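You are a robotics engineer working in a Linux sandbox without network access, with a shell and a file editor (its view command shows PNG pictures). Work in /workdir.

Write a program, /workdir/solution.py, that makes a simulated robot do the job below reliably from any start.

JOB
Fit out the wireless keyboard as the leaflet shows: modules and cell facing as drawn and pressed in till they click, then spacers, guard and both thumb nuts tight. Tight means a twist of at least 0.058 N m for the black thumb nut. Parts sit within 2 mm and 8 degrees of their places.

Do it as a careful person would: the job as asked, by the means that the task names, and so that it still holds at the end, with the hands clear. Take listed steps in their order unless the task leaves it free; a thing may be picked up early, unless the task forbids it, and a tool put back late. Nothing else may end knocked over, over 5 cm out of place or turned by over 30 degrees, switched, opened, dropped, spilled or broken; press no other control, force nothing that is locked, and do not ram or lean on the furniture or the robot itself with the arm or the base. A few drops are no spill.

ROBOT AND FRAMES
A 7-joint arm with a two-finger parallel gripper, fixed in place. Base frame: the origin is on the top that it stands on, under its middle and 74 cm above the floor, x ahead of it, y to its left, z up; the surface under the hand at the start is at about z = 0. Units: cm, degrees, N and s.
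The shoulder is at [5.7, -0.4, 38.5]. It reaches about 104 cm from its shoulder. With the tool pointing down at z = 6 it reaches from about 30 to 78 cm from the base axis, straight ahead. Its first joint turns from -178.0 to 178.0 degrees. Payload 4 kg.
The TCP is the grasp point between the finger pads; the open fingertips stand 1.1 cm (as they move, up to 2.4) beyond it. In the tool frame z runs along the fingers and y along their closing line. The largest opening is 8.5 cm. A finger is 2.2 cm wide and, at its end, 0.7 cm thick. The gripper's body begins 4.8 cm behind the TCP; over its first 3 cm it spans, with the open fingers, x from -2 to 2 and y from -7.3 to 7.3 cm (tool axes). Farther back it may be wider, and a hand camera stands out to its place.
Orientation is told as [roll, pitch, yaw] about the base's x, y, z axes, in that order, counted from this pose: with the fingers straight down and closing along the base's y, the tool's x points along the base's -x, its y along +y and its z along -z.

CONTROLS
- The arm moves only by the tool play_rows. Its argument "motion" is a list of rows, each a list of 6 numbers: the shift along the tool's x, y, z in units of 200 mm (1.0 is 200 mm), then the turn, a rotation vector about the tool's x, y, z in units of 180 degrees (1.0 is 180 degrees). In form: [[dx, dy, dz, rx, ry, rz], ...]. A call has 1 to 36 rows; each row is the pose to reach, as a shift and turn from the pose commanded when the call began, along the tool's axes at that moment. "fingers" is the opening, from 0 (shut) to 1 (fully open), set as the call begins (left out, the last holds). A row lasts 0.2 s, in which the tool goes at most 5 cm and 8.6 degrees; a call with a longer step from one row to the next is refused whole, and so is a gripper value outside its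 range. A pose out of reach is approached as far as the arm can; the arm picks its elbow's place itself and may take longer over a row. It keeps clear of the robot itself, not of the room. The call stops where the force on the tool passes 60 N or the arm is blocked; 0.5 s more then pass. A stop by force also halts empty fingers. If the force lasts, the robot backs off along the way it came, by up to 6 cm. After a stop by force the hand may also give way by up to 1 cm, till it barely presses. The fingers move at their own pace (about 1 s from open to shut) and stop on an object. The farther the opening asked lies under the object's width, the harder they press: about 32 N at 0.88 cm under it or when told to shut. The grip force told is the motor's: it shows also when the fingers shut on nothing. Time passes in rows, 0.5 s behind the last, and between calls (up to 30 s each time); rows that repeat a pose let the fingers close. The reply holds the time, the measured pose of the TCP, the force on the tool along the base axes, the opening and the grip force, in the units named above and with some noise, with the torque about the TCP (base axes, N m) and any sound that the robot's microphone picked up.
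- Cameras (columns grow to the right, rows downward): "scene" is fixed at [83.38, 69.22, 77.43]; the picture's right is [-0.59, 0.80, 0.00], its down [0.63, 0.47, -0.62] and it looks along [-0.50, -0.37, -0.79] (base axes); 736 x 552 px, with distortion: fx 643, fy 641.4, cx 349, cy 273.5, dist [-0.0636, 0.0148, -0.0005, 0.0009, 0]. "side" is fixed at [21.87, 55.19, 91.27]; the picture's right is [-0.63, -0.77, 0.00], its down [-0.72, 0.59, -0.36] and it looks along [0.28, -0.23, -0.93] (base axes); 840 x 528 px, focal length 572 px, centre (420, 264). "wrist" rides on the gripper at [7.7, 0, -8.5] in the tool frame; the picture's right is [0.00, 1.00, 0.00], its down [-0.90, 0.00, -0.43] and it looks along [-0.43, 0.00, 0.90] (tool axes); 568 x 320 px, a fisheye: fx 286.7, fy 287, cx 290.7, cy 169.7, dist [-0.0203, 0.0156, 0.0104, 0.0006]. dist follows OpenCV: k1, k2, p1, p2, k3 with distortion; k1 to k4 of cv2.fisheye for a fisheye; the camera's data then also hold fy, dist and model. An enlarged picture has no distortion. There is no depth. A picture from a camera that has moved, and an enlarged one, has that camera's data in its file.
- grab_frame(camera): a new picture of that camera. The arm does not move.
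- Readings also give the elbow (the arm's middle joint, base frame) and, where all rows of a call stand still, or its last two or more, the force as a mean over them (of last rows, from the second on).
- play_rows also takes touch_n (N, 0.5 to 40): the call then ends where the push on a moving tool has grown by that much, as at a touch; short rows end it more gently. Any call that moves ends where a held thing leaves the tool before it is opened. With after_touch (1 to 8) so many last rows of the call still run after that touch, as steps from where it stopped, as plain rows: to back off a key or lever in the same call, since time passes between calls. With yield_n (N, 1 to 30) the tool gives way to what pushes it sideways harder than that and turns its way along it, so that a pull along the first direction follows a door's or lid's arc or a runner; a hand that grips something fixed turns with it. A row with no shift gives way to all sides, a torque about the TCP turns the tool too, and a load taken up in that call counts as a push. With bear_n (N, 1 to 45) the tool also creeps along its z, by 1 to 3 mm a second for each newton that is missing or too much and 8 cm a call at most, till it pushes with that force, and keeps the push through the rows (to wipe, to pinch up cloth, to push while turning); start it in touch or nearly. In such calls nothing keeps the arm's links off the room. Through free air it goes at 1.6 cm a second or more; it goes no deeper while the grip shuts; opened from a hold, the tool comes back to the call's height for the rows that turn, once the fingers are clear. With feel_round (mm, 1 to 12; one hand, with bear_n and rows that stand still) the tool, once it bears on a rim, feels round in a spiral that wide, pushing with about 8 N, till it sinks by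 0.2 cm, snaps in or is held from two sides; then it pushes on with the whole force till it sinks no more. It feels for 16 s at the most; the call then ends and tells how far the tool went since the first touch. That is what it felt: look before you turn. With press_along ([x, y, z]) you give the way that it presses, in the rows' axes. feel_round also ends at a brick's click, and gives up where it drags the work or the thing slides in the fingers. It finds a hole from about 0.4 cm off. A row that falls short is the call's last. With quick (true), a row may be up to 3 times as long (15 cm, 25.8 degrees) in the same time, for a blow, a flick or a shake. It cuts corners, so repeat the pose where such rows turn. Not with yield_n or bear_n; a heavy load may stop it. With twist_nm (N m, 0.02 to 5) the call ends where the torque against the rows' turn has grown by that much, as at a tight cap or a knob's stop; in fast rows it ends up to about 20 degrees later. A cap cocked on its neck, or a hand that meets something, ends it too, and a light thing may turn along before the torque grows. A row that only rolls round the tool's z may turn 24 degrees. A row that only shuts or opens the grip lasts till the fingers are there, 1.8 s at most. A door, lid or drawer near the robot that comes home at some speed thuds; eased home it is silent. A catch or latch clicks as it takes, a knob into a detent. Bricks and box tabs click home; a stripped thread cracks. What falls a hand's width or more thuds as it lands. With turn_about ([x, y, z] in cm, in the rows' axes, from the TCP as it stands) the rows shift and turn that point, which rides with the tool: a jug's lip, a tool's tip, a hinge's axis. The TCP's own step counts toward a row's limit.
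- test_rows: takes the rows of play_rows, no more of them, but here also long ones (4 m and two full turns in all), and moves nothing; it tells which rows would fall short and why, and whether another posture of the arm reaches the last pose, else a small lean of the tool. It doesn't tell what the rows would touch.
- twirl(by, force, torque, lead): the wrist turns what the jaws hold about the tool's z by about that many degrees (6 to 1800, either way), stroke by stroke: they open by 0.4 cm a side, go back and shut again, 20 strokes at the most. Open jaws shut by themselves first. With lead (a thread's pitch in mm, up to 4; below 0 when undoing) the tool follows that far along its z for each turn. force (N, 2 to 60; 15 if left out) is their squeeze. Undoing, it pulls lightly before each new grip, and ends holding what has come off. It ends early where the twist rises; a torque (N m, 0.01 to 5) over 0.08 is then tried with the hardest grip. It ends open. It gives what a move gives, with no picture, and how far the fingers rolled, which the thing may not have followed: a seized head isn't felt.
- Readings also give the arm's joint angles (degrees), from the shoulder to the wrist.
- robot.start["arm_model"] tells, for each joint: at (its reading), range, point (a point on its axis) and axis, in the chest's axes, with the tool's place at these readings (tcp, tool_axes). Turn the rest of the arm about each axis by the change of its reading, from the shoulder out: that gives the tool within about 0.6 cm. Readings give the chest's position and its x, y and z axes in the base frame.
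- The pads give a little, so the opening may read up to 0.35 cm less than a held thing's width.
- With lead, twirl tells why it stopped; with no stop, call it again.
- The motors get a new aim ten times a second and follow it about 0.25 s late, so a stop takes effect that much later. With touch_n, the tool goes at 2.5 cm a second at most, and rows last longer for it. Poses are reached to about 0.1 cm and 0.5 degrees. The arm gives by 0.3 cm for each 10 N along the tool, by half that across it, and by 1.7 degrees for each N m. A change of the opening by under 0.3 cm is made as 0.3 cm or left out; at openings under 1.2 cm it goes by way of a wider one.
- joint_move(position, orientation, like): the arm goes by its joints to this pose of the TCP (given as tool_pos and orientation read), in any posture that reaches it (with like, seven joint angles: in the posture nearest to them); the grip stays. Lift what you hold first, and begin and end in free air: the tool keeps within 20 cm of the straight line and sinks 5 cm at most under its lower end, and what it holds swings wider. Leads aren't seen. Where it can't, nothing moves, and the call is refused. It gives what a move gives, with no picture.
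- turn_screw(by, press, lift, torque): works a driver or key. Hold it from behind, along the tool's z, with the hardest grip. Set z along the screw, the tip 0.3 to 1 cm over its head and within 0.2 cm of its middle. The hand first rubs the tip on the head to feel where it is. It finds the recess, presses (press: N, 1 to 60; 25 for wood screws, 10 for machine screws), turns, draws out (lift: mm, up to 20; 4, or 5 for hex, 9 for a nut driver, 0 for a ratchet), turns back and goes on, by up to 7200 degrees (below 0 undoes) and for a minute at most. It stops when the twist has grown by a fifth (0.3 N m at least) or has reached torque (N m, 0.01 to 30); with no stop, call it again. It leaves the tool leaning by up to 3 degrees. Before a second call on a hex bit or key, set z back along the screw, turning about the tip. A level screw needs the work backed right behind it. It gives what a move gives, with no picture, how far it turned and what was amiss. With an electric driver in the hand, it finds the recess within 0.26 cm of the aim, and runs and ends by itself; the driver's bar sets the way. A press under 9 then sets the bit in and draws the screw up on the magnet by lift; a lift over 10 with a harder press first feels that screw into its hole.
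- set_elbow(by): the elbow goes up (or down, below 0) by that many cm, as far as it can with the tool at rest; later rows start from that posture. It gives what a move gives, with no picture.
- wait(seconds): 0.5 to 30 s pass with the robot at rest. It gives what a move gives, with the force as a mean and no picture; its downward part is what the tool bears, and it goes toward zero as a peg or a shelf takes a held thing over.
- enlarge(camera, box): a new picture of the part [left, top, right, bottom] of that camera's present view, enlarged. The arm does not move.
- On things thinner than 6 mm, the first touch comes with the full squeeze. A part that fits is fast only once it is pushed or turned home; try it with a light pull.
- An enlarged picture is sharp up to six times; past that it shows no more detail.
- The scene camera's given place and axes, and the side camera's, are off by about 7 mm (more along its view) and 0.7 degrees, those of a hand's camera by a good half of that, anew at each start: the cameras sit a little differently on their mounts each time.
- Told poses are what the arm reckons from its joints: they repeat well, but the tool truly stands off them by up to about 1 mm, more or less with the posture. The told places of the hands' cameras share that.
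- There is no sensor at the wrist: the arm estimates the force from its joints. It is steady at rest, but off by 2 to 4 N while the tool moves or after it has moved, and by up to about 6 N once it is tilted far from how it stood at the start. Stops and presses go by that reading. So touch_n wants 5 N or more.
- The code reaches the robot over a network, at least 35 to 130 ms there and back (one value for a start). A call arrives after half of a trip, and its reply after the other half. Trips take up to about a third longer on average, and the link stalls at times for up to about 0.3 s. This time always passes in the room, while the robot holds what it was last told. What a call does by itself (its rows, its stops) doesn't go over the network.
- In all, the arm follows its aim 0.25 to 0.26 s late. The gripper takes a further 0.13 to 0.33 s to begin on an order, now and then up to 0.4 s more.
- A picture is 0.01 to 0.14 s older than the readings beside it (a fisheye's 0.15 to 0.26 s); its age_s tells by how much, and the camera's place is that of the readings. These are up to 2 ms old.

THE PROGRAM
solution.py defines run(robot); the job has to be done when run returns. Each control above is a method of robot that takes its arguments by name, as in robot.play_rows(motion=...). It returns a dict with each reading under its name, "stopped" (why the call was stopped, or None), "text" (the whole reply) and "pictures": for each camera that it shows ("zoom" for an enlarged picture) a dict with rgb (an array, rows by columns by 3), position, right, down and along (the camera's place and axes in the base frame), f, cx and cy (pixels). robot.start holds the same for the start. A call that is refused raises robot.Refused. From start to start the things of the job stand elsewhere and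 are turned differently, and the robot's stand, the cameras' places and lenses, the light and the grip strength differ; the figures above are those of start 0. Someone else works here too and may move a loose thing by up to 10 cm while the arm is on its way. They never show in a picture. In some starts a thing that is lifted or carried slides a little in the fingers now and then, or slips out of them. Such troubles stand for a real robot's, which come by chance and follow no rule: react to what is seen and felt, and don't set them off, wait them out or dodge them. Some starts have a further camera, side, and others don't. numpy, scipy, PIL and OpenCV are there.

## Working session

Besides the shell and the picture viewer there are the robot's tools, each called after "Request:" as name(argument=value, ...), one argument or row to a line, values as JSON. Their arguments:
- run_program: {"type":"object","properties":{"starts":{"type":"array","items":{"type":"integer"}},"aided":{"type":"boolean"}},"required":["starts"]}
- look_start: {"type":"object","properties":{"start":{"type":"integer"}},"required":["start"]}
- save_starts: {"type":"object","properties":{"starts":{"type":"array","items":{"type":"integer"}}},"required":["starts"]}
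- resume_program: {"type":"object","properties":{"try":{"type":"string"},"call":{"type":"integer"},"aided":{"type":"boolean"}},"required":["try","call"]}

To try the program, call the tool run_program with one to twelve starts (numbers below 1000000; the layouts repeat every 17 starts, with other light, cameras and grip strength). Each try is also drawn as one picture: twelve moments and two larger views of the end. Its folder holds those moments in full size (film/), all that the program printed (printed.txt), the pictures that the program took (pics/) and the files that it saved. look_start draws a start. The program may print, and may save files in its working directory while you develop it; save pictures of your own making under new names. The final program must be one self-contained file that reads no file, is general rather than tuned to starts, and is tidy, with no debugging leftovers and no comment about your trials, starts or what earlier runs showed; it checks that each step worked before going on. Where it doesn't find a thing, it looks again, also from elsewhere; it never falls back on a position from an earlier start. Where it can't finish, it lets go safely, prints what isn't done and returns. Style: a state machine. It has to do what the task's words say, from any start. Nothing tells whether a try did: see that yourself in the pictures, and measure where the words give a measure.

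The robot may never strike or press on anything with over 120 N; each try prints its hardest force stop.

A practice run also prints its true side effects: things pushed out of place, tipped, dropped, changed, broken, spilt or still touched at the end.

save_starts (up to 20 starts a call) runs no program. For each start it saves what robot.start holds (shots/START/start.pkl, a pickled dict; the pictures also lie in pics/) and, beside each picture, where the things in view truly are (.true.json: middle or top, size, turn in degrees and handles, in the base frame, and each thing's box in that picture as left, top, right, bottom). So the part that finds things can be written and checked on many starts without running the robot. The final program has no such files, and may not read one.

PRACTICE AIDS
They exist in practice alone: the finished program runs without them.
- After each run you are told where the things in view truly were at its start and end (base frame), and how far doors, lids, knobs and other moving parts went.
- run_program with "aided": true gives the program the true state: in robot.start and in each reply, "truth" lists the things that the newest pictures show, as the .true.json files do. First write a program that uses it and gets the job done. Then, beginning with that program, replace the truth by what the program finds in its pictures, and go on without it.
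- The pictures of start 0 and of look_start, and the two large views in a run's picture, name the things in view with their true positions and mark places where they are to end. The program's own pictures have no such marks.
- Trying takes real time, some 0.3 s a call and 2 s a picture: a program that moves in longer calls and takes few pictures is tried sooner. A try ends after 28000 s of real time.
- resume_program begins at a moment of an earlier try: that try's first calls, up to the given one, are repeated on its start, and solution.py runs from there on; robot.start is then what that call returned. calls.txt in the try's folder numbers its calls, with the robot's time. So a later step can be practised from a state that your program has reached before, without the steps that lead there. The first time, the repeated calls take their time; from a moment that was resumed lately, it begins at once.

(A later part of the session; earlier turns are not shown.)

```bash
cd /workdir && cat src/s6_job.py
```

```text
# ---------------------------------------------------------------- finding the parts

class Finder:
    """Looks for loose parts and enters them in the room."""
    AREAS = [(-22, 0), (22, 0), (0, 0), (-22, -14), (22, -14), (-32, 10), (32, 10), (0, -14), (-40, -8), (40, -8)]

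    def __init__(self, eyes, room):
        self.eyes, self.room = eyes, room

    def ground(self, spot):
        return np.median(self.room.floor(ring(0.6, 0, 9, spot[:2])[:, :2], ("board", "fixtures", "keyboard", "guard")))

    def taken(self, spot, within):
        return any(norm(T[:3, 3] - spot) < within for name, (_, T) in self.room.things.items() if name in SMALL_PARTS)

    def plausible(self, spot):
        """Whether a lost part could lie there: on the free table, and not where another one lies."""
        x, y, _ = carry(inverse(self.room.things["board"][1]), spot)
        return abs(x) < 52 and -24 < y < 30 and not self.taken(spot, 1.2) \
            and self.room.distances(spot[None], set(self.room.things) - {"stand", "leaflet"})[0] > 0

    def belief(self, fit):
        """How well a fit is borne out; not at all if it lies in another part or under the ground."""
        spot = fit.pose[:3, 3]
        return fit.credit * fit.support * (not self.taken(spot, 0.9) and spot[2] > self.ground(spot) - 0.15)

    def examine(self, step, spot):
        """Looks closely at a spot; tells whether the part lies there."""
        shape, fits = SHAPES[step.kind], []
        views = self.eyes.look(spot, 14, 29, 3) if step.kind == "guard" else self.eyes.look(spot, 4.2)
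        if len(views) < 2:
            return False
        seeds = [point for _, point in blobs(step.kind, views, self.room, spot, 4) if norm(point - spot) < 3][:1] or [spot]
        for seed in seeds:
            fits.append(recognise(step.kind, views, seed, self.ground(seed)))
            if len(seeds) < 3 and norm(fits[-1].pose[:2, 3] - seed[:2]) > 0.6:
                seeds.append(fits[-1].pose[:3, 3])
        fit = max(fits, key=self.belief)
        note(f"examine {step.name}: credit {fit.credit:.2f} support {fit.support:.2f} tilt {angle(fit.pose[:3, 2], Z):.0f} yaw {heading(fit.pose[:3, 0]):.0f}", fit.pose[:3, 3], len(fits))  #dbg
        if self.belief(fit) < 0.17 * shape.bulk ** 2:
            return False
        corners = carry(fit.pose, shape.corners)
        sunk = (self.room.floor(corners[:, :2], ("board",)) - corners[:, 2]).max()
        self.room.things[step.name] = shape, nudged(fit.pose, Z * sunk * (0 < sunk < 0.25))
        return True

    def search(self, steps, middle, radius, tries=4):
        """Surveys an area, then examines the likeliest spots for each part; tells whether all were found."""
        views = self.eyes.look(middle, radius, 2 * radius)
        for step in steps if views else ():
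            spots = [spot for _, spot in blobs(step.kind, views, self.room, middle, radius) if self.plausible(spot)]
            any(self.examine(step, spot) for spot in spots[:tries])
        return all(step.name in self.room.things for step in steps)

    def find(self, step, last_seen):
        """Looks where the part was last seen, then round there, then all over the work place."""
        kit = self.room.things["board"][1]
        if last_seen is not None:
            spot = np.r_[last_seen[:2, 3], self.ground(last_seen[:3, 3]) + 0.7]
            if self.examine(step, spot) or self.search([step], spot, 11 + SHAPES[step.kind].radius, 3):
                return True
        areas = sorted(self.AREAS, key=lambda area: np.hypot(area[0] - 8 * step.side, area[1]))
        return any(self.search([step], carry(kit, [*area, BOARD_TOP]), 19) for area in areas)


# ---------------------------------------------------------------- the job

# A step's seat is the part's final pose in the kit's frame. Coming down, the part first meets the keyboard at the height
# entry above its seat, and it comes to rest at the height landing, from where it has to be pressed or screwed home.
Step = collections.namedtuple("Step", "name kind seat entry landing side")
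STEPS = [Step(f"{paint} module", paint, pose([x, ROW, SOCKET_TOP + 0.33]), 0.55, 0.43, -1) for paint, (x, *_) in SOCKETS.items()] \
    + [Step("cell", "cell", pose([HOLDER, ROW, DECK + 0.86]), 1.25, 0.49, -1)] \
    + [Step(f"{side} spacer", "spacer", pose([x, ROW, DECK + 1.0], turn(Z * 30)), 2.89, 0, 1) for side, x in zip(SIDES, STUDS)] \
    + [Step("guard", "guard", pose([0, ROW, DECK + 2.15]), 0.89, 0, 0)] \
    + [Step(f"{side} thumb nut", "nut", pose([x, ROW, DECK + 3.18]), 0.59, 0.42, 1) for side, x in zip(SIDES, STUDS)]
SMALL_PARTS = [step.name for step in STEPS if step.kind != "guard"]
CLICKING = (*SOCKETS, "cell")
PITCH_MM, TIGHT_NM = 0.7, 0.1
MOST_SETBACKS, MOST_PICKS = 10, 14


class Job:
    """The state machine. Each state is a method that returns the next one; a Setback leads to recover."""

    def __init__(self, robot):
        self.arm, self.room = Arm(robot), Room()
        self.pilot = Pilot(self.arm, Kinematics(robot.start), self.room)
        self.eyes = Eyes(self.arm, self.pilot, self.room)
        self.planner, self.finder = Planner(self.pilot, self.room), Finder(self.eyes, self.room)
        self.cameras = itertools.cycle([camera for camera in ("scene", "side") if camera in self.eyes.lenses])
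        self.todo, self.kit, self.ready = list(STEPS), None, False
        self.held, self.width, self.last_seen, self.placed = None, 0, None, None
        self.setbacks, self.picks, self.shunned, self.clicks, self.presses = 0, 0, [], 0, 0

    def run(self):
        state = self.find_kit
        state = getattr(self, "first", state)  #dbg
        while state:
            keep(self, state)  #dbg
            try:
                state = state()
            except Setback as setback:
                print(f"{state.__name__}: {setback}")
                self.setbacks += 1
                state = self.recover if self.setbacks <= MOST_SETBACKS else self.finish

    @property
    def step(self):
        return self.todo[0]

    @property
    def shape(self):
        return SHAPES[self.step.kind]

    @property
    def seat(self):
        return self.room.things["keyboard"][1] @ self.step.seat

    @property
    def shut(self):
        """The opening asked for a grip. Fingers that miss the guard would fold it up if they closed further."""
        return 4.0 if self.step.kind == "guard" else 0.0

    @property
    def clicked(self):
        return self.arm.clicks > self.clicks

    # -------- getting to know the place

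    def find_kit(self):
        self.furnish(self.eyes.find_board(next(self.cameras)))
        self.room.things["leaflet"] = LEAFLET_ZONE, self.kit
        self.arm.glide(nudged(self.arm.pose, Z * max(0, 37 - self.arm.pose[2, 3])), 3)
        above = self.kit @ pose([0, -4, 36], hand_axes(-90))
        self.pilot.hub = self.pilot.posture(nudged(above, -8 * Z))
        self.pilot.travel(above)
        return self.calibrate

    def furnish(self, kit):
        self.kit = kit
        self.room.things.update(board=(BOARD, kit), fixtures=(FIXTURES, kit), keyboard=(KEYBOARD, kit), surroundings=(SURROUNDINGS, kit))

    def calibrate(self):
        self.furnish(self.eyes.calibrate(self.kit))
        self.room.things["leaflet"] = LEAFLET, self.eyes.find_leaflet(self.kit)
        self.ready, self.setbacks = True, 0
        note("kit", self.kit[:3, 3], heading(self.kit[:3, 0]))  #dbg
        return self.survey

    def survey(self):
        self.finder.find(next(step for step in STEPS if step.kind == "guard"), self.kit @ pose([0, RAILS, 0]))
        for side in (1, -1):
            self.finder.search([step for step in STEPS if step.side == side], carry(self.kit, [22 * side, 0, BOARD_TOP]), 19)
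        return self.begin_step

    def begin_step(self):
        if not self.todo:
            return self.finish
        self.setbacks, self.picks, self.shunned, self.last_seen = 0, 0, [], None
        self.clicks, self.presses = self.arm.clicks, 0
        return self.pick if self.step.name in self.room.things else self.locate

    def locate(self):
        """Finds the part anew, and goes on with whatever it still needs."""
        name, kind = self.step.name, self.step.kind
        self.room.things.pop(name, None)
        if not self.finder.find(self.step, self.last_seen):
            self.setbacks += 3
            raise Setback(f"the {name} was not found")
        self.last_seen = self.room.things[name][1]
        aside, above, tilt = self.misfit(self.last_seen)
        if aside > 0.3 or tilt > 12 or not -0.3 < above < self.step.entry + 0.15:
            return self.pick
        self.placed = self.seat_like(self.last_seen)
        if kind == "nut":
            return self.take_nut
        if kind in CLICKING and self.presses < (2 if above < 0.3 or self.clicked else aside < 0.2):
            return self.press_home
        return self.end_step if above < 0.15 or self.clicked else self.pick

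    # -------- handling a part

    def pick(self):
        name, kind = self.step.name, self.step.kind
        self.last_seen = T = self.room.things[name][1]
        self.picks, self.clicks, self.presses = self.picks + 1, self.arm.clicks, 0
        if self.picks > MOST_PICKS:
            return self.finish
        grasp = self.planner.choose(name, kind, T, self.shunned)
        if grasp is None:
            raise Setback(f"there is no room to grip the {name}")
        note(f"grasp width {grasp.width:.1f} open {grasp.opening:.1f} lean {angle((T @ grasp.grip)[:3, 2], -Z):.0f} work {grasp.work:.1f} cost {grasp.cost:.2f}")  #dbg
        self.arm.fingers(grasp.opening)
        self.pilot.travel(nudged(T @ grasp.grip, Z * HOVER), grasp.posture)
        fit = Fit(self.shape, T, [self.snap(T)], (14, 10, 6, 4, 3, 2), (0.15, 0.15, 0.02, 0.3, 0.3, 2))
        note(f"hover support {fit.support:.2f}", gap(T, fit.pose))  #dbg
        if fit.support < 0.4 or norm(gap(T, fit.pose)[:3]) > 0.3:
            raise Setback(f"the {name} is not where it was")
        T = fit.pose
        self.shunned.append(T @ grasp.grip)
        self.reach_down(T @ grasp.grip, grasp)
        self.arm.fingers(self.shut)
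        note("shut", self.arm.opening, self.arm.reply["grasp_force"])  #dbg
        width = max(self.arm.opening, EMPTY + 0.35) if grasp.work == ROUGH_WORK else grasp.width
        if abs(self.arm.opening - width) > 0.3:
            self.arm.fingers(grasp.opening)
            raise Setback(f"the fingers did not close on the {name} as planned")
        del self.room.things[name]
        self.hold(inverse(self.arm.pose) @ T, width)
        self.arm.glide(nudged(self.arm.pose, Z * HOVER), 0.7)
        if not self.measure_held():
            raise Setback(f"the {name} was not made out between the fingers")
        self.shunned.pop()
        return self.lay_down if grasp.work else self.bring

    def reach_down(self, T, grasp):
        """Lowers the open fingers round the part; where they must come close to the floor, they feel for it."""
        self.arm.settle(nudged(T, Z * HOVER))
        if self.arm.feel(0.15 - HOVER, 0.25) and self.arm.pose[2, 3] > T[2, 3] + 0.3:
            raise Setback("the fingers met something on the way down")
        shut, spread = (carry(T, finger_points(round(opening, 2))) for opening in (grasp.width, grasp.opening))
        spare = (shut[:, 2] - self.room.floor(shut[:, :2], ("board",))).min()
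        growth = spread[:, 2].min() - shut[:, 2].min()
        if spare < 0.2 and self.arm.feel(-(spare + growth + 0.5), 0.08):
            note(f"floor felt; spare {spare:.2f} growth {growth:.2f} change {self.arm.pose[2, 3] - T[2, 3] + growth + spare:.2f}")  #dbg
            return
        self.arm.glide(T, 0.2)
        self.arm.settle(T)

    def hold(self, held, width):
        self.held, self.width = held, width
        self.pilot.load = np.zeros((0, 3)) if held is None else carry(held, self.shape.corners)

    def snap(self, T):
        return self.eyes.snap(T[:3, 3], 20 if self.step.kind == "guard" else self.shape.radius + 1.0)

    def feel_held(self):
        if self.arm.opening < self.width - 0.35:
            raise Setback(f"the {self.step.name} has left the fingers")

    def measure_held(self):
        """Looks where the part is between the fingers; tells whether it was made out."""
        self.arm.rest()
        self.feel_held()
        T = self.arm.pose @ self.held
        fit = follow(self.step.kind, self.snap(T), T, self.arm.pose)
        note(f"held support {fit.support:.2f}", gap(self.held, inverse(self.arm.pose) @ fit.pose))  #dbg
        if fit.support > 0.42:
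            self.hold(inverse(self.arm.pose) @ fit.pose, self.width)
        return fit.support > 0.42

    def let_go(self):
        self.last_seen = self.arm.pose @ self.held
        self.arm.fingers(self.width + 0.7)
        self.hold(None, 0)
        self.arm.rest()
        self.arm.glide(nudged(self.arm.pose, Z * HOVER), 0.7)

    def lay_down(self):
        way, T, rest = self.planner.laying(self.step.name, self.step.kind, self.held, self.width)
        self.arm.trace(way)
        sure = self.measure_held()
        lowest = min(carry(T, self.pilot.load)[:, 2].min() + 0.1, carry(T, finger_points(round(self.width, 2)))[:, 2].min() - 0.05)
        floor = T[2, 3] - lowest + carry(rest, self.shape.corners)[:, 2].min()
        if self.arm.feel(floor - self.arm.pose[2, 3], 0.2):
            note("touched", self.arm.pose[2, 3] - floor)  #dbg
            obstacle = f"obstacle {self.step.name} {self.picks}"
            if sure and self.arm.pose[2, 3] > floor + 0.7 and obstacle not in self.room.things:
                self.room.things[obstacle] = OBSTACLE, level(rest, 0)
                raise Setback("the place to lay the part down is not free")
        self.let_go()
        self.last_seen = rest
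        return self.locate

    # -------- fitting a part

    def seat_like(self, T):
        """Of the poses in which the part sits right, the one most like T."""
        return min((self.seat @ pose(R=like) for like in likes(self.step.kind, True)), key=lambda seat: norm(gap(seat, T)[3:]))

    def misfit(self, T):
        """How far the part is beside its seat and above it, and how far it is turned from it."""
        offset = gap(self.seat_like(T), T)
        return norm(offset[:2]), offset[2], norm(offset[3:])

    def sight_keyboard(self):
        """Takes the keyboard's pose as the hand's camera sees it from here: it has play in its nest, and the arm has small errors."""
        view, before = self.eyes.snap(self.seat[:3, 3], 5), self.room.things["keyboard"][1]
        things = [(self.shape, self.arm.pose @ self.held)] + [self.room.things[step.name] for step in STEPS if step not in self.todo]
        view.masks += [(shape, T) for shape, T in things if "glass" not in shape.paints]
        guesses = [before] + sweep_level(KEYBOARD, before, [view], (0.35, 0.35), (0,), 0.05)
        fit = max((Fit(KEYBOARD, guess, [view], (8, 6, 4, 3, 2), (0.15, 0.15, 0.02, 0.05, 0.05, 0.2)) for guess in guesses),
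                  key=lambda fit: fit.support)
        note(f"keyboard support {fit.support:.2f}", carry(fit.pose, self.step.seat[:3, 3]) - self.seat[:3, 3], gap(self.kit, fit.pose))  #dbg
        if fit.support > 0.45:
            self.room.things["keyboard"] = KEYBOARD, level(fit.pose, self.kit[2, 3])

    def over_seat(self, seat, height):
        """The hand's pose with the held part that far above its entry to the seat."""
        return nudged(seat @ inverse(self.held), Z * (self.step.entry + height))

    def bring(self):
        for self.placed in self.planner.seatings(self.step, self.seat, self.held, self.width)[:12]:
            way = self.pilot.way(self.over_seat(self.placed, HOVER), HOVER + self.step.entry)
            if way:
                self.arm.trace(way)
                return self.line_up
        return self.lay_down

    def line_up(self):
        for height in (1.0, 0.4):
            if not self.measure_held():
                raise Setback(f"the {self.step.name} was not made out between the fingers")
            if height < 1.0:
                self.sight_keyboard()
            seatings = self.planner.seatings(self.step, self.seat, self.held, self.width)
            if not seatings or norm(gap(self.arm.pose, self.over_seat(seatings[0], 0))[3:]) > 35:
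                raise Setback(f"the {self.step.name} has slid in the fingers")
            self.placed = seatings[0]
            self.arm.glide(self.over_seat(self.placed, height), height / 2)
        self.arm.settle(self.over_seat(self.placed, 0.4))
        return self.set_down

    def offset(self):
        """Where the held part is, counted from its seat."""
        return gap(self.placed, self.arm.pose @ self.held)[:3]

    def set_down(self):
        """Lowers the part till it is borne; if it has come down on a rim, it feels round for its hole."""
        name, kind, _, entry, landing, _ = self.step
        self.arm.feel(landing - 0.45 - self.offset()[2], 0.06 if kind in SOCKETS else 0.15)
        note(f"touch {self.arm.stopped is not None} landing {landing}", gap(self.placed, self.arm.pose @ self.held))  #dbg
        if kind not in CLICKING and self.offset()[2] > min(landing + 0.25, entry - 0.07):
            self.arm.bear(8, feel_round=2.5)
            note(f"felt round", self.offset(), self.arm.reply["text"][-200:])  #dbg
        if self.offset()[2] > landing + (0.12 if kind == "nut" else 0.35):
            raise Setback(f"the {name} did not go into its place")
        self.feel_held()
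        if kind == "nut":
            return self.tighten
        if kind in SOCKETS:
            self.plug_in()
            landing = np.clip(self.offset()[2] + 0.05, 0.15, landing)
        self.let_go()
        if kind not in CLICKING:
            return self.check
        if not self.clicked and not self.stands(nudged(self.placed, Z * landing), [self.snap(self.placed)]):
            raise Setback(f"the {name} does not stand on its seat")
        return self.press_home

    def plug_in(self):
        """Pushes the held module into its socket. Where it stays on the rim, it feels round for the mouth."""
        top = self.arm.pose[2, 3]
        for search in (0, 3, 4):
            if search:
                self.arm.bear(14, feel_round=search)
                note(f"felt round {search}", self.offset(), self.arm.reply["force"], self.arm.stopped)  #dbg
            for force in (16, 22, 26):
                self.arm.bear(force, yield_n=2)
                note(f"plug {force}", self.offset(), self.arm.reply["force"])  #dbg
                if self.clicked or force > 16 and self.arm.pose[2, 3] < top - 0.15:
                    return self.arm.bear(4)
                if self.offset()[2] > self.step.entry - 0.04:
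                    break
        raise Setback(f"the {self.step.name} did not find its socket")

    def above_seat(self, opening, tips):
        """Brings the fingers over the part on its seat; gives the pose with the fingertips at that point, counted from the seat."""
        self.arm.fingers(opening)
        poses = [self.seat @ pose(tips + Z * tip_depth(opening), hand_axes(azimuth)) for azimuth in (-90, 90, 0, 180)]
        for T in sorted(poses[:2], key=lambda T: norm(gap(self.arm.pose, T)[3:])) + poses[2:]:
            above = nudged(T, Z * HOVER)
            if norm(gap(self.arm.pose, above) * [1, 1, 1, 0.1, 0.1, 0.1]) < 2.5:
                self.arm.glide(above, 0.5)
            else:
                q = self.pilot.approach(T, HOVER, self.arm.joints)
                if q is None:
                    continue
                self.pilot.travel(above, q)
            self.arm.settle(above)
            return T
        raise Setback("the seat is out of reach")

    def press_home(self):
        """Presses the part that stands loose on its seat with the shut fingertips, harder and harder till it clicks."""
        name, kind, _, _, landing, _ = self.step
        over = np.array([0, -0.25 if kind in SOCKETS else 0, 5])
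        T = self.above_seat(0, over - Z * self.shape.cast(over, -Z[None])[1][0])
        self.arm.feel(-HOVER - 0.2, 0.2)
        note("top", self.arm.pose[2, 3] - T[2, 3])  #dbg
        if self.arm.pose[2, 3] > T[2, 3] + landing + 0.35:
            raise Setback("the fingers met something on the way down")
        for force in (24, 30, 36):
            if force == 24 or not self.clicked:
                self.arm.bear(force, yield_n=2)
                note(f"bear {force}", self.arm.pose[2, 3] - T[2, 3], self.arm.reply["force"])  #dbg
        self.arm.bear(4)
        note("eased", self.arm.pose[2, 3] - T[2, 3], self.arm.reply["force"])  #dbg
        self.arm.glide(nudged(self.arm.pose, Z * HOVER), 0.7)
        self.arm.fingers(4)
        self.last_seen, self.presses = self.placed, self.presses + 1
        if not self.clicked:
            raise Setback(f"the {name} did not click")
        return self.check

    def take_nut(self):
        T = self.above_seat(2.5, Z * (self.misfit(self.last_seen)[1] - 0.4))
        if self.arm.feel(-HOVER, 0.25) and self.arm.pose[2, 3] > T[2, 3] + 0.3:
            raise Setback("the fingers met something on the way down")
        return self.tighten

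    def tighten(self):
        """Turns the nut till it is tight, and once more to make sure."""
        self.last_seen, stops = self.placed, 0
        self.hold(None, 0)
        for _ in range(7):
            self.arm.call("twirl", by=120 if stops else 720, force=15, torque=TIGHT_NM, lead=PITCH_MM)
            stops = stops + 1 if "twist" in (self.arm.stopped or "") else 0
            note("twirl", self.arm.reply.get("fingers rolled"), self.arm.stopped, self.arm.pose[2, 3])  #dbg
            if stops == 2:
                self.arm.glide(nudged(self.arm.pose, Z * HOVER), 0.7)
                return self.check
        raise Setback(f"the {self.step.name} did not come tight")

    def stands(self, T, views):
        """Whether the views show the part in that pose."""
        guesses = [T] + sweep_level(self.shape, T, views, (0.15, 0.15), range(0, 60, 10) if self.step.kind == "spacer" else (0,), 0.03)
        fit = max((Fit(self.shape, guess, views, (8, 6, 4, 3, 2), (0.1, 0.1, 0.05 if len(views) < 2 else 0.3, 1, 1, 5)) for guess in guesses),
                  key=lambda fit: fit.support)
        offset = gap(T, fit.pose)
        note(f"stands support {fit.support:.2f}", offset)  #dbg
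        return fit.support > 0.42 and norm(offset[:2]) < 0.2 and abs(offset[2]) < 0.2 and angle(fit.pose[:3, 2], T[:3, 2]) < 7

    def check(self):
        self.room.things[self.step.name] = self.shape, self.placed
        if not self.stands(self.placed, [self.snap(self.placed)]):
            views = self.eyes.look(self.placed[:3, 3], self.shape.radius + 2.5, 19 + self.shape.radius / 2)
            if not views or not self.stands(self.placed, views):
                raise Setback(f"the {self.step.name} does not look seated")
        return self.end_step

    def end_step(self):
        self.room.things[self.step.name] = self.shape, self.placed
        self.todo.pop(0)
        return self.begin_step

    # -------- when things go wrong, and the end

    def back_off(self):
        """Lifts the hand clear; it lets go of a part that has latched or does not come along."""
        if self.held is not None:
            self.arm.call("wait", seconds=1)
            self.last_seen = self.arm.pose @ self.held
            if self.arm.opening < self.shut + EMPTY or self.clicked:
                self.let_go()
            elif self.arm.opening < self.width - 0.35:
                self.width = self.arm.opening
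        if self.room.clearance(carry(self.arm.pose, self.pilot.hand())) < 2.5 and self.arm.feel(HOVER, 0.3, 12) and self.held is not None:
            self.let_go()

    def recover(self):
        if not self.ready:
            return self.find_kit
        self.back_off()
        return self.locate if self.held is None else self.lay_down

    def finish(self):
        try:
            if self.ready and self.todo:
                self.back_off()
            if self.held is not None:
                self.lay_down()
            if self.pilot.hub is not None:
                self.pilot.travel(self.pilot.kinematics.forward(self.pilot.hub)[0], self.pilot.hub)
        except Setback as setback:
            print(f"finish: {setback}")
            if self.held is not None:
                self.arm.feel(-self.arm.pose[2, 3], 0.4)
                self.let_go()
        print("Not done: " + ", ".join(step.name for step in self.todo) if self.todo else "The keyboard is fitted out.")


def run(robot):
    Job(robot).run()
```

```bash
cd /workdir && cat src/s0_geom.py src/s1_models.py
```

```text
"""Fits out the wireless keyboard: three modules, the cell, two spacers, the guard and two thumb nuts.

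Lengths are in cm, angles in degrees, and poses are 4 x 4 matrices in the robot's base frame.
Every thing is known as a set of painted convex solids. The same solids serve to find it in the
pictures and to keep the hand clear of it.
"""
import collections
import functools
import itertools

import cv2
import numpy as np
from scipy.linalg import block_diag
from scipy.ndimage import gaussian_filter
from scipy.optimize import least_squares
from scipy.spatial import ConvexHull
from scipy.spatial.transform import Rotation

X, Y, Z = np.eye(3)


class Setback(Exception):
    """A step did not work; the state machine decides how to go on."""


class Refusal(Setback):
    """The robot would not take an order, and nothing moved."""


# ---------------------------------------------------------------- geometry

def turn(vector):
    return cv2.Rodrigues(np.radians(np.asarray(vector, float)))[0]


def turn_of(R):
    return np.degrees(Rotation.from_matrix(R[:3, :3]).as_rotvec())


def pose(p=(0, 0, 0), R=None):
    T = np.eye(4)
    T[:3, 3] = p
    if R is not None:
        T[:3, :3] = R
    return T


def inverse(T):
    return pose(-T[:3, :3].T @ T[:3, 3], T[:3, :3].T)


def carry(T, points):
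    return np.asarray(points, float) @ T[:3, :3].T + T[:3, 3]


def nudged(T, shift=(0, 0, 0), spin=(0, 0, 0)):
    """The pose shifted, and turned about its own origin, along the axes of its parent frame."""
    return pose(T[:3, 3] + shift, turn(spin) @ T[:3, :3])


def gap(A, B):
    """The shift and the turn that lead from pose A to pose B."""
    return np.r_[B[:3, 3] - A[:3, 3], turn_of(B[:3, :3] @ A[:3, :3].T)]


def norm(v):
    return np.linalg.norm(v, axis=-1)


def unit(v):
    return v / (norm(v)[..., None] + 1e-12)


def angle(a, b):
    return np.degrees(np.arccos(np.clip(unit(a) @ unit(b), -1, 1)))


def wrap(a):
    return (a + 180) % 360 - 180


def heading(v):
    return np.degrees(np.arctan2(v[1], v[0]))


def righting(a, b=Z):
    """The least turn that brings direction a to direction b."""
    axis = np.cross(a, b)
    return turn(unit(axis if norm(axis) > 1e-9 else np.cross(a, X + 0.3 * Y)) * angle(a, b))


def level(T, z):
    """The pose set upright at the height z."""
    return pose([T[0, 3], T[1, 3], z], righting(T[:3, 2]) @ T[:3, :3])


def hand_axes(azimuth, pitch=0.0, roll=0.0):
    """Fingers down and the camera toward azimuth; a pitch above 0 leans the hand away from the camera's side."""
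    return turn(Z * azimuth) @ np.diag([1.0, -1.0, -1.0]) @ turn(Y * pitch) @ turn(X * roll)


def span(half, middle=0.0):
    return middle - half, middle + half


def ladder(reach, step):
    return np.arange(-int(reach / step), int(reach / step) + 1) * step


def box(x, y, z):
    return np.array(list(itertools.product(x, y, z)), float)


def ring(radius, z, sides=24, at=(0, 0)):
    a = np.arange(sides) * 2 * np.pi / sides
    return np.c_[at[0] + radius * np.cos(a), at[1] + radius * np.sin(a), np.full(sides, z)]


def rod(radius, z, sides=24, at=(0, 0)):
    return np.vstack([ring(radius, height, sides, at) for height in z])


def skin(x, y, z, step):
    """Points spread over the faces of a box."""
    axes = [np.linspace(a, b, max(2, int(np.ceil(abs(b - a) / step)) + 1)) for a, b in (x, y, z)]
    grid = box(*axes)
    return grid[((grid == grid.min(0)) | (grid == grid.max(0))).any(1)]


class Shape:
    """Painted convex solids, with points strung along their edges."""

    def __init__(self, solids, spacing=0.1):
        self.paints = np.array([paint for paint, _ in solids])
        self.solids = [np.asarray(points, float) for _, points in solids]
        self.corners = np.vstack(self.solids)
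        planes, edges = [], []
        for k, points in enumerate(self.solids):
            hull = ConvexHull(points)
            faces = hull.equations
            planes.append(np.unique(faces.round(6), axis=0))
            for i, j in [(i, j) for i, row in enumerate(hull.neighbors) for j in row if j > i]:
                bend = faces[i, :3] @ faces[j, :3]
                a, b = points[list(set(hull.simplices[i]) & set(hull.simplices[j]))]
                if bend < 0.99999 and norm(b - a) > 0.01:
                    count = max(1, int(norm(b - a) / spacing))
                    rest = np.r_[unit(b - a), faces[i, :3], faces[j, :3], bend > 0.85, k]
                    edges += [np.r_[a + (b - a) * (n + 0.5) / count, rest] for n in range(count)]
        self.first = np.cumsum([0] + [len(p) for p in planes[:-1]])
        self.planes = np.vstack(planes).astype(np.float32)
        edges = np.array(edges)
        self.dots, self.tangents, self.left, self.right = np.split(edges[:, :12], 4, axis=1)
        self.smooth, self.owner = edges[:, 12] > 0, edges[:, 13].astype(int)
        self.low, self.high, self.radius = self.corners.min(0), self.corners.max(0), norm(self.corners).max()
        self.bulk = max(1.0, self.radius / 2.6)
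        hull = np.unique(ConvexHull(self.corners).equations.round(3), axis=0)
        stable = hull[((-hull[:, :3] * hull[:, 3:]) @ hull[:, :3].T + hull[:, 3]).max(1) < 0.04]
        self.ups, self.heights = unit(-stable[:, :3]), -stable[:, 3]
        self.bold = np.array([norm(np.ptp(points, axis=0)) > 0.65 for points in self.solids])[self.owner]

    def cast(self, origin, rays):
        """For each ray, the solid that it meets first (-1 for none) and how far off that is."""
        slope = self.planes[:, :3] @ rays.T.astype(np.float32)
        slope[slope == 0] = 1e-9
        far = -(self.planes[:, :3] @ origin + self.planes[:, 3]).astype(np.float32)[:, None] / slope
        enter = np.maximum.reduceat(np.where(slope < 0, far, -np.inf), self.first)
        leave = np.minimum.reduceat(np.where(slope > 0, far, np.inf), self.first)
        enter[(enter >= leave) | (enter < 0)] = np.inf
        depth = enter.min(0)
        return np.where(np.isfinite(depth), enter.argmin(0), -1), depth

    def edges_seen(self, eye, fine=True):
        """The indices of the edge points that show from there; those of tiny solids only if fine."""
        toward, paints = eye - self.dots, self.paints[self.owner]
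        left, right = (self.left * toward).sum(1) > 0, (self.right * toward).sum(1) > 0
        index = np.flatnonzero(np.where(self.smooth, left != right, left | right | (paints == "glass"))
                               & (self.bold | fine) & (paints != "unseen"))
        toward, aside = toward[index], 0.02 * unit(np.cross(self.tangents[index], toward[index]))
        open_air = self.cast(eye, unit(-toward))[1] > norm(toward) - np.where(self.smooth[index], 0.3, 0.03)
        beside = [self.cast(eye, unit(s * aside - toward))[0] == self.owner[index] for s in (-1, 1)]
        return index[open_air & (beside[0] | beside[1]) | (paints[index] == "glass")]

    def distance(self, points):
        """How far each point lies outside the solids, at the least."""
        heights = self.planes[:, :3] @ points.T.astype(np.float32) + self.planes[:, 3:]
        return np.maximum.reduceat(heights, self.first).min(0)


# ---------------------------------------------------------------- the things

COLOURS = dict(white=(200, 200, 200), black=(35, 35, 38), hole=(5, 5, 5), blue=(30, 50, 130), red=(150, 40, 35),
               purple=(80, 35, 110), gold=(170, 135, 65), steel=(120, 120, 120), unseen=(170, 170, 160))

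# Each paint's shades, from the dullest to the one under glare.
SHADES = dict(blue=[(12, 22, 60), (25, 42, 105), (70, 80, 145), (165, 168, 200)],
              red=[(70, 12, 14), (140, 30, 34), (160, 85, 92), (215, 175, 185)],
              purple=[(45, 18, 70), (90, 45, 130), (130, 100, 160), (185, 165, 205)],
              green=[(8, 42, 18), (28, 95, 48), (60, 160, 95), (85, 170, 115)],
              gold=[(22, 35, 10), (55, 65, 22), (100, 75, 22), (185, 135, 45), (235, 210, 110)],
              black=[(8, 18, 14), (12, 12, 12), (30, 30, 33), (65, 65, 72)],
              steel=[(85, 85, 85), (140, 140, 145), (245, 245, 255)],
              glass=[(50, 62, 65), (160, 190, 197)],
              hole=[(0, 0, 0), (12, 7, 3)])

TELLTALES = dict(blue=dict(blue=1), red=dict(red=1), purple=dict(purple=1, black=0.3, gold=0.3), cell=dict(green=1, red=1),
                 spacer=dict(gold=1), nut=dict(black=1), guard=dict(glass=1))

# The kit's frame lies on the table under the middle of the green board: x to the right, y toward the leaflet.
BOARD_TOP, DECK, ROW, RAILS, RAIL_TOP = 1.0, 2.2, -0.65, 8.5, 1.7
SOCKET_TOP, STUD_TOP, STUDS, HOLDER = DECK + 0.7, DECK + 2.89, (-9.4, 9.4), -5.8
SIDES = ("left", "right")
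SOCKETS = dict(blue=(-1.6, 1.052, 1.675, 0.762, 12), red=(2.3, 0.921, 0.914, 0.635, 6), purple=(6.0, 0.67, 1.294, 0.381, 9))


def keyboard_solids():
    solids = [("white", box(span(10.2), (-5.0, 2.17), (DECK - 0.01, DECK))),
              ("unseen", box(span(9.65), (-10.4, -4.65), (DECK, DECK + 1.65)))]
    for paint, (x, half_x, half_y, row, count) in SOCKETS.items():
        solids += [(paint, box(span(half_x + 0.257, x), span(half_y + 0.257, ROW), (DECK, DECK + 0.003))),
                   ("black", box(span(half_x, x), span(half_y, ROW), (DECK, SOCKET_TOP)))]
    for x in STUDS:
        solids += [("gold", rod(0.553, (DECK, DECK + 0.003), 24, (x, ROW))),
                   ("steel", np.vstack([rod(0.198, (DECK, STUD_TOP - 0.19), 16, (x, ROW)), ring(0.08, STUD_TOP, 16, (x, ROW))]))]
    solids.append(("black", box(span(0.941, HOLDER), span(2.843, ROW), (DECK, DECK + 0.163))))
    for paint, side in (("red", 1), ("black", -1)):
        solids.append((paint, box(span(0.589, HOLDER), span(0.137, ROW + side * 2.708), (DECK, DECK + 1.378))))
        solids += [("steel", box(span(0.084, HOLDER + x), span(0.3, ROW + side * 1.8), (DECK, DECK + 1.08))) for x in (-0.841, 0.841)]
    return solids


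def fixture_solids():
    """The keyboard's nest, and the foam blocks, pegs, rails and pins that the parts came on."""
    wood = [box(span(11.1), (-11.5, 3.0), (0, DECK - 0.2))]
    wood += [box(span(0.2, x), span(0.3, y), (0, 1.65)) for x in span(0.93, -17.5) for y in span(1.8, -4)]
    wood += [box(span(0.3, x), span(2.2, RAILS), (0, RAIL_TOP)) for x in span(6.4)]
    wood += [rod(0.17, (0, 2.0), 8, (x, y)) for x in (17, 23) for y in (4.5, -4)]
    foam = [box(span(half_x, x), span(half_y, y), (0, 1.7))
            for x, y, half_x, half_y in ((-23.5, 5.5, 1.05, 1.7), (-17.5, 5.5, 0.92, 0.95), (-23.5, -4, 0.67, 1.3))]
    return [("gold", points) for points in wood] + [("black", points) for points in foam]


def leaflet_solids():
    """A leaning sheet on a prop, printed with a frame of panels; its origin lies under the middle of its foot."""
    face = pose([0, 0, 0.3], turn(X * 60))
    panels = [box(x, y, (0, 0.01)) for x in ((-20.1, 0), (0, 20.1)) for y in ((1.0, 9.75), (9.75, 18.45), (18.45, 27.25))]
    return [("paper", carry(face, points)) for points in panels + [box(span(21), (0.15, 30.3), (-0.4, 0))]] \
        + [("unseen", [(x, y, z) for x in span(20.9) for y, z in ((0.6, 0), (15.4, 26), (19.5, 0))])]


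KEYBOARD = Shape(keyboard_solids(), 0.15)
BOARD = Shape([("mat", box(span(29), span(11.5), (0, BOARD_TOP)))], 50)
FIXTURES = Shape(fixture_solids(), 5)
LEAFLET = Shape(leaflet_solids(), 0.5)
STAND = Shape([("unseen", box((-9, 15), (-12, 23), (0, 10.3))), ("unseen", rod(6, (0, 30), 8, (6, 0))),
               ("unseen", rod(5, (0, 90), 8, (-3, 17)))], 50)
SURROUNDINGS = Shape([("unseen", box(x, y, (0, top))) for x, y, top in (
    ((-130, 80), (52, 70), 150), ((64, 80), (-90, 70), 150), ((-130, -54), (-24, 70), 8), ((-130, -68), (15, 70), 36))], 500)
OBSTACLE = Shape([("unseen", rod(1.5, (0, 3), 8))], 50)
LEAFLET_ZONE = Shape([("unseen", [(x, y, z) for x in (-34, 34) for y, z in ((12, 0), (26, 27), (40, 27), (40, 0))])], 50)


def module_solids(paint, half_x, half_y, fittings, pads=True):
    """A module's frame lies in the middle of its board; its marked end is toward y."""
    row, count = SOCKETS[paint][3:]
    solids = [(paint, box(span(half_x), span(half_y), span(0.08)))]
    solids += [(finish, box(span(half), y, (0.08, top))) for finish, half, y, top in fittings]
    for x in (-row, row):
        solids.append(("black", box(span(0.125, x), span(0.127 * count), (-0.33, -0.08))))
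        for y in (np.arange(count) - (count - 1) / 2) * 0.254:
            solids.append(("gold", box(span(0.034, x), span(0.034, y), (-0.88, -0.33))))
            solids += [("gold", rod(0.097, (0.08, 0.082), 12, (x, y)))] * pads
    return solids


def lying(points):
    return points[:, [0, 2, 1]]


SHAPES = dict(
    blue=Shape(module_solids("blue", 0.9, 1.65, [("steel", 0.41, (1.04, 1.7), 0.4), ("black", 0.35, (-0.6, 0.1), 0.175)])),
    red=Shape(module_solids("red", 0.8, 1.4, [("steel", 0.485, (-1.18, 0.28), 0.3)])),
    purple=Shape(module_solids("purple", 0.7, 1.9, [("black", 0.6, (-1.8, 1.2), 0.295), ("gold", 0.45, (1.2, 1.91), 0.195)], False)),
    cell=Shape([("green", lying(rod(0.705, (-2.33, 1.25)))), ("red", lying(rod(0.705, (1.25, 2.34)))),
                ("steel", lying(rod(0.7, (-2.48, -2.33)))), ("steel", lying(rod(0.27, (2.34, 2.48))))]),
    spacer=Shape([("gold", rod(0.6, span(1.0), 6)), ("hole", rod(0.22, span(1.002), 6))]),
    nut=Shape([("black", np.vstack([rod(0.79, (-0.28, 0.34)), rod(0.73, (-0.35, 0.42)), ring(0.44, -0.45)])), ("black", rod(0.44, (-0.88, -0.45))),
               ("hole", rod(0.21, (-0.882, 0.422)))]))
SHAPES["guard"] = Shape([("glass", np.vstack([rod(0.5, span(0.15), 16, (x, y)) for x in span(9.7) for y in span(2.2)]))]
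                        + [("glass", rod(0.22, span(0.15), 16, (x, 0))) for x in STUDS], 0.12)
MARKS = dict(dict.fromkeys(SOCKETS, [1.5 * Y, -1.5 * Y, X]), cell=[2 * Y, -2 * Y], spacer=[Z, -Z], nut=[Z, -Z], guard=[X, Y])

# The grips from straight above with which a part can be seated: the pads' offsets along it, and their depths below its origin.
SEATING_GRIPS = dict(dict.fromkeys(SOCKETS, ((0, -0.3, 0.3, -0.6, 0.6), (0.5, 0.4))), cell=((0, -0.25, 0.25), (0.45, 0.3)),
                     spacer=((0, -0.4, 0.4), (0.4, 0.1, -0.2)), nut=((0,), (0.5, 0.3)), guard=((1.4, 2.5, 3.6, 4.7), (0.4, 0.25, 0.17)))
```

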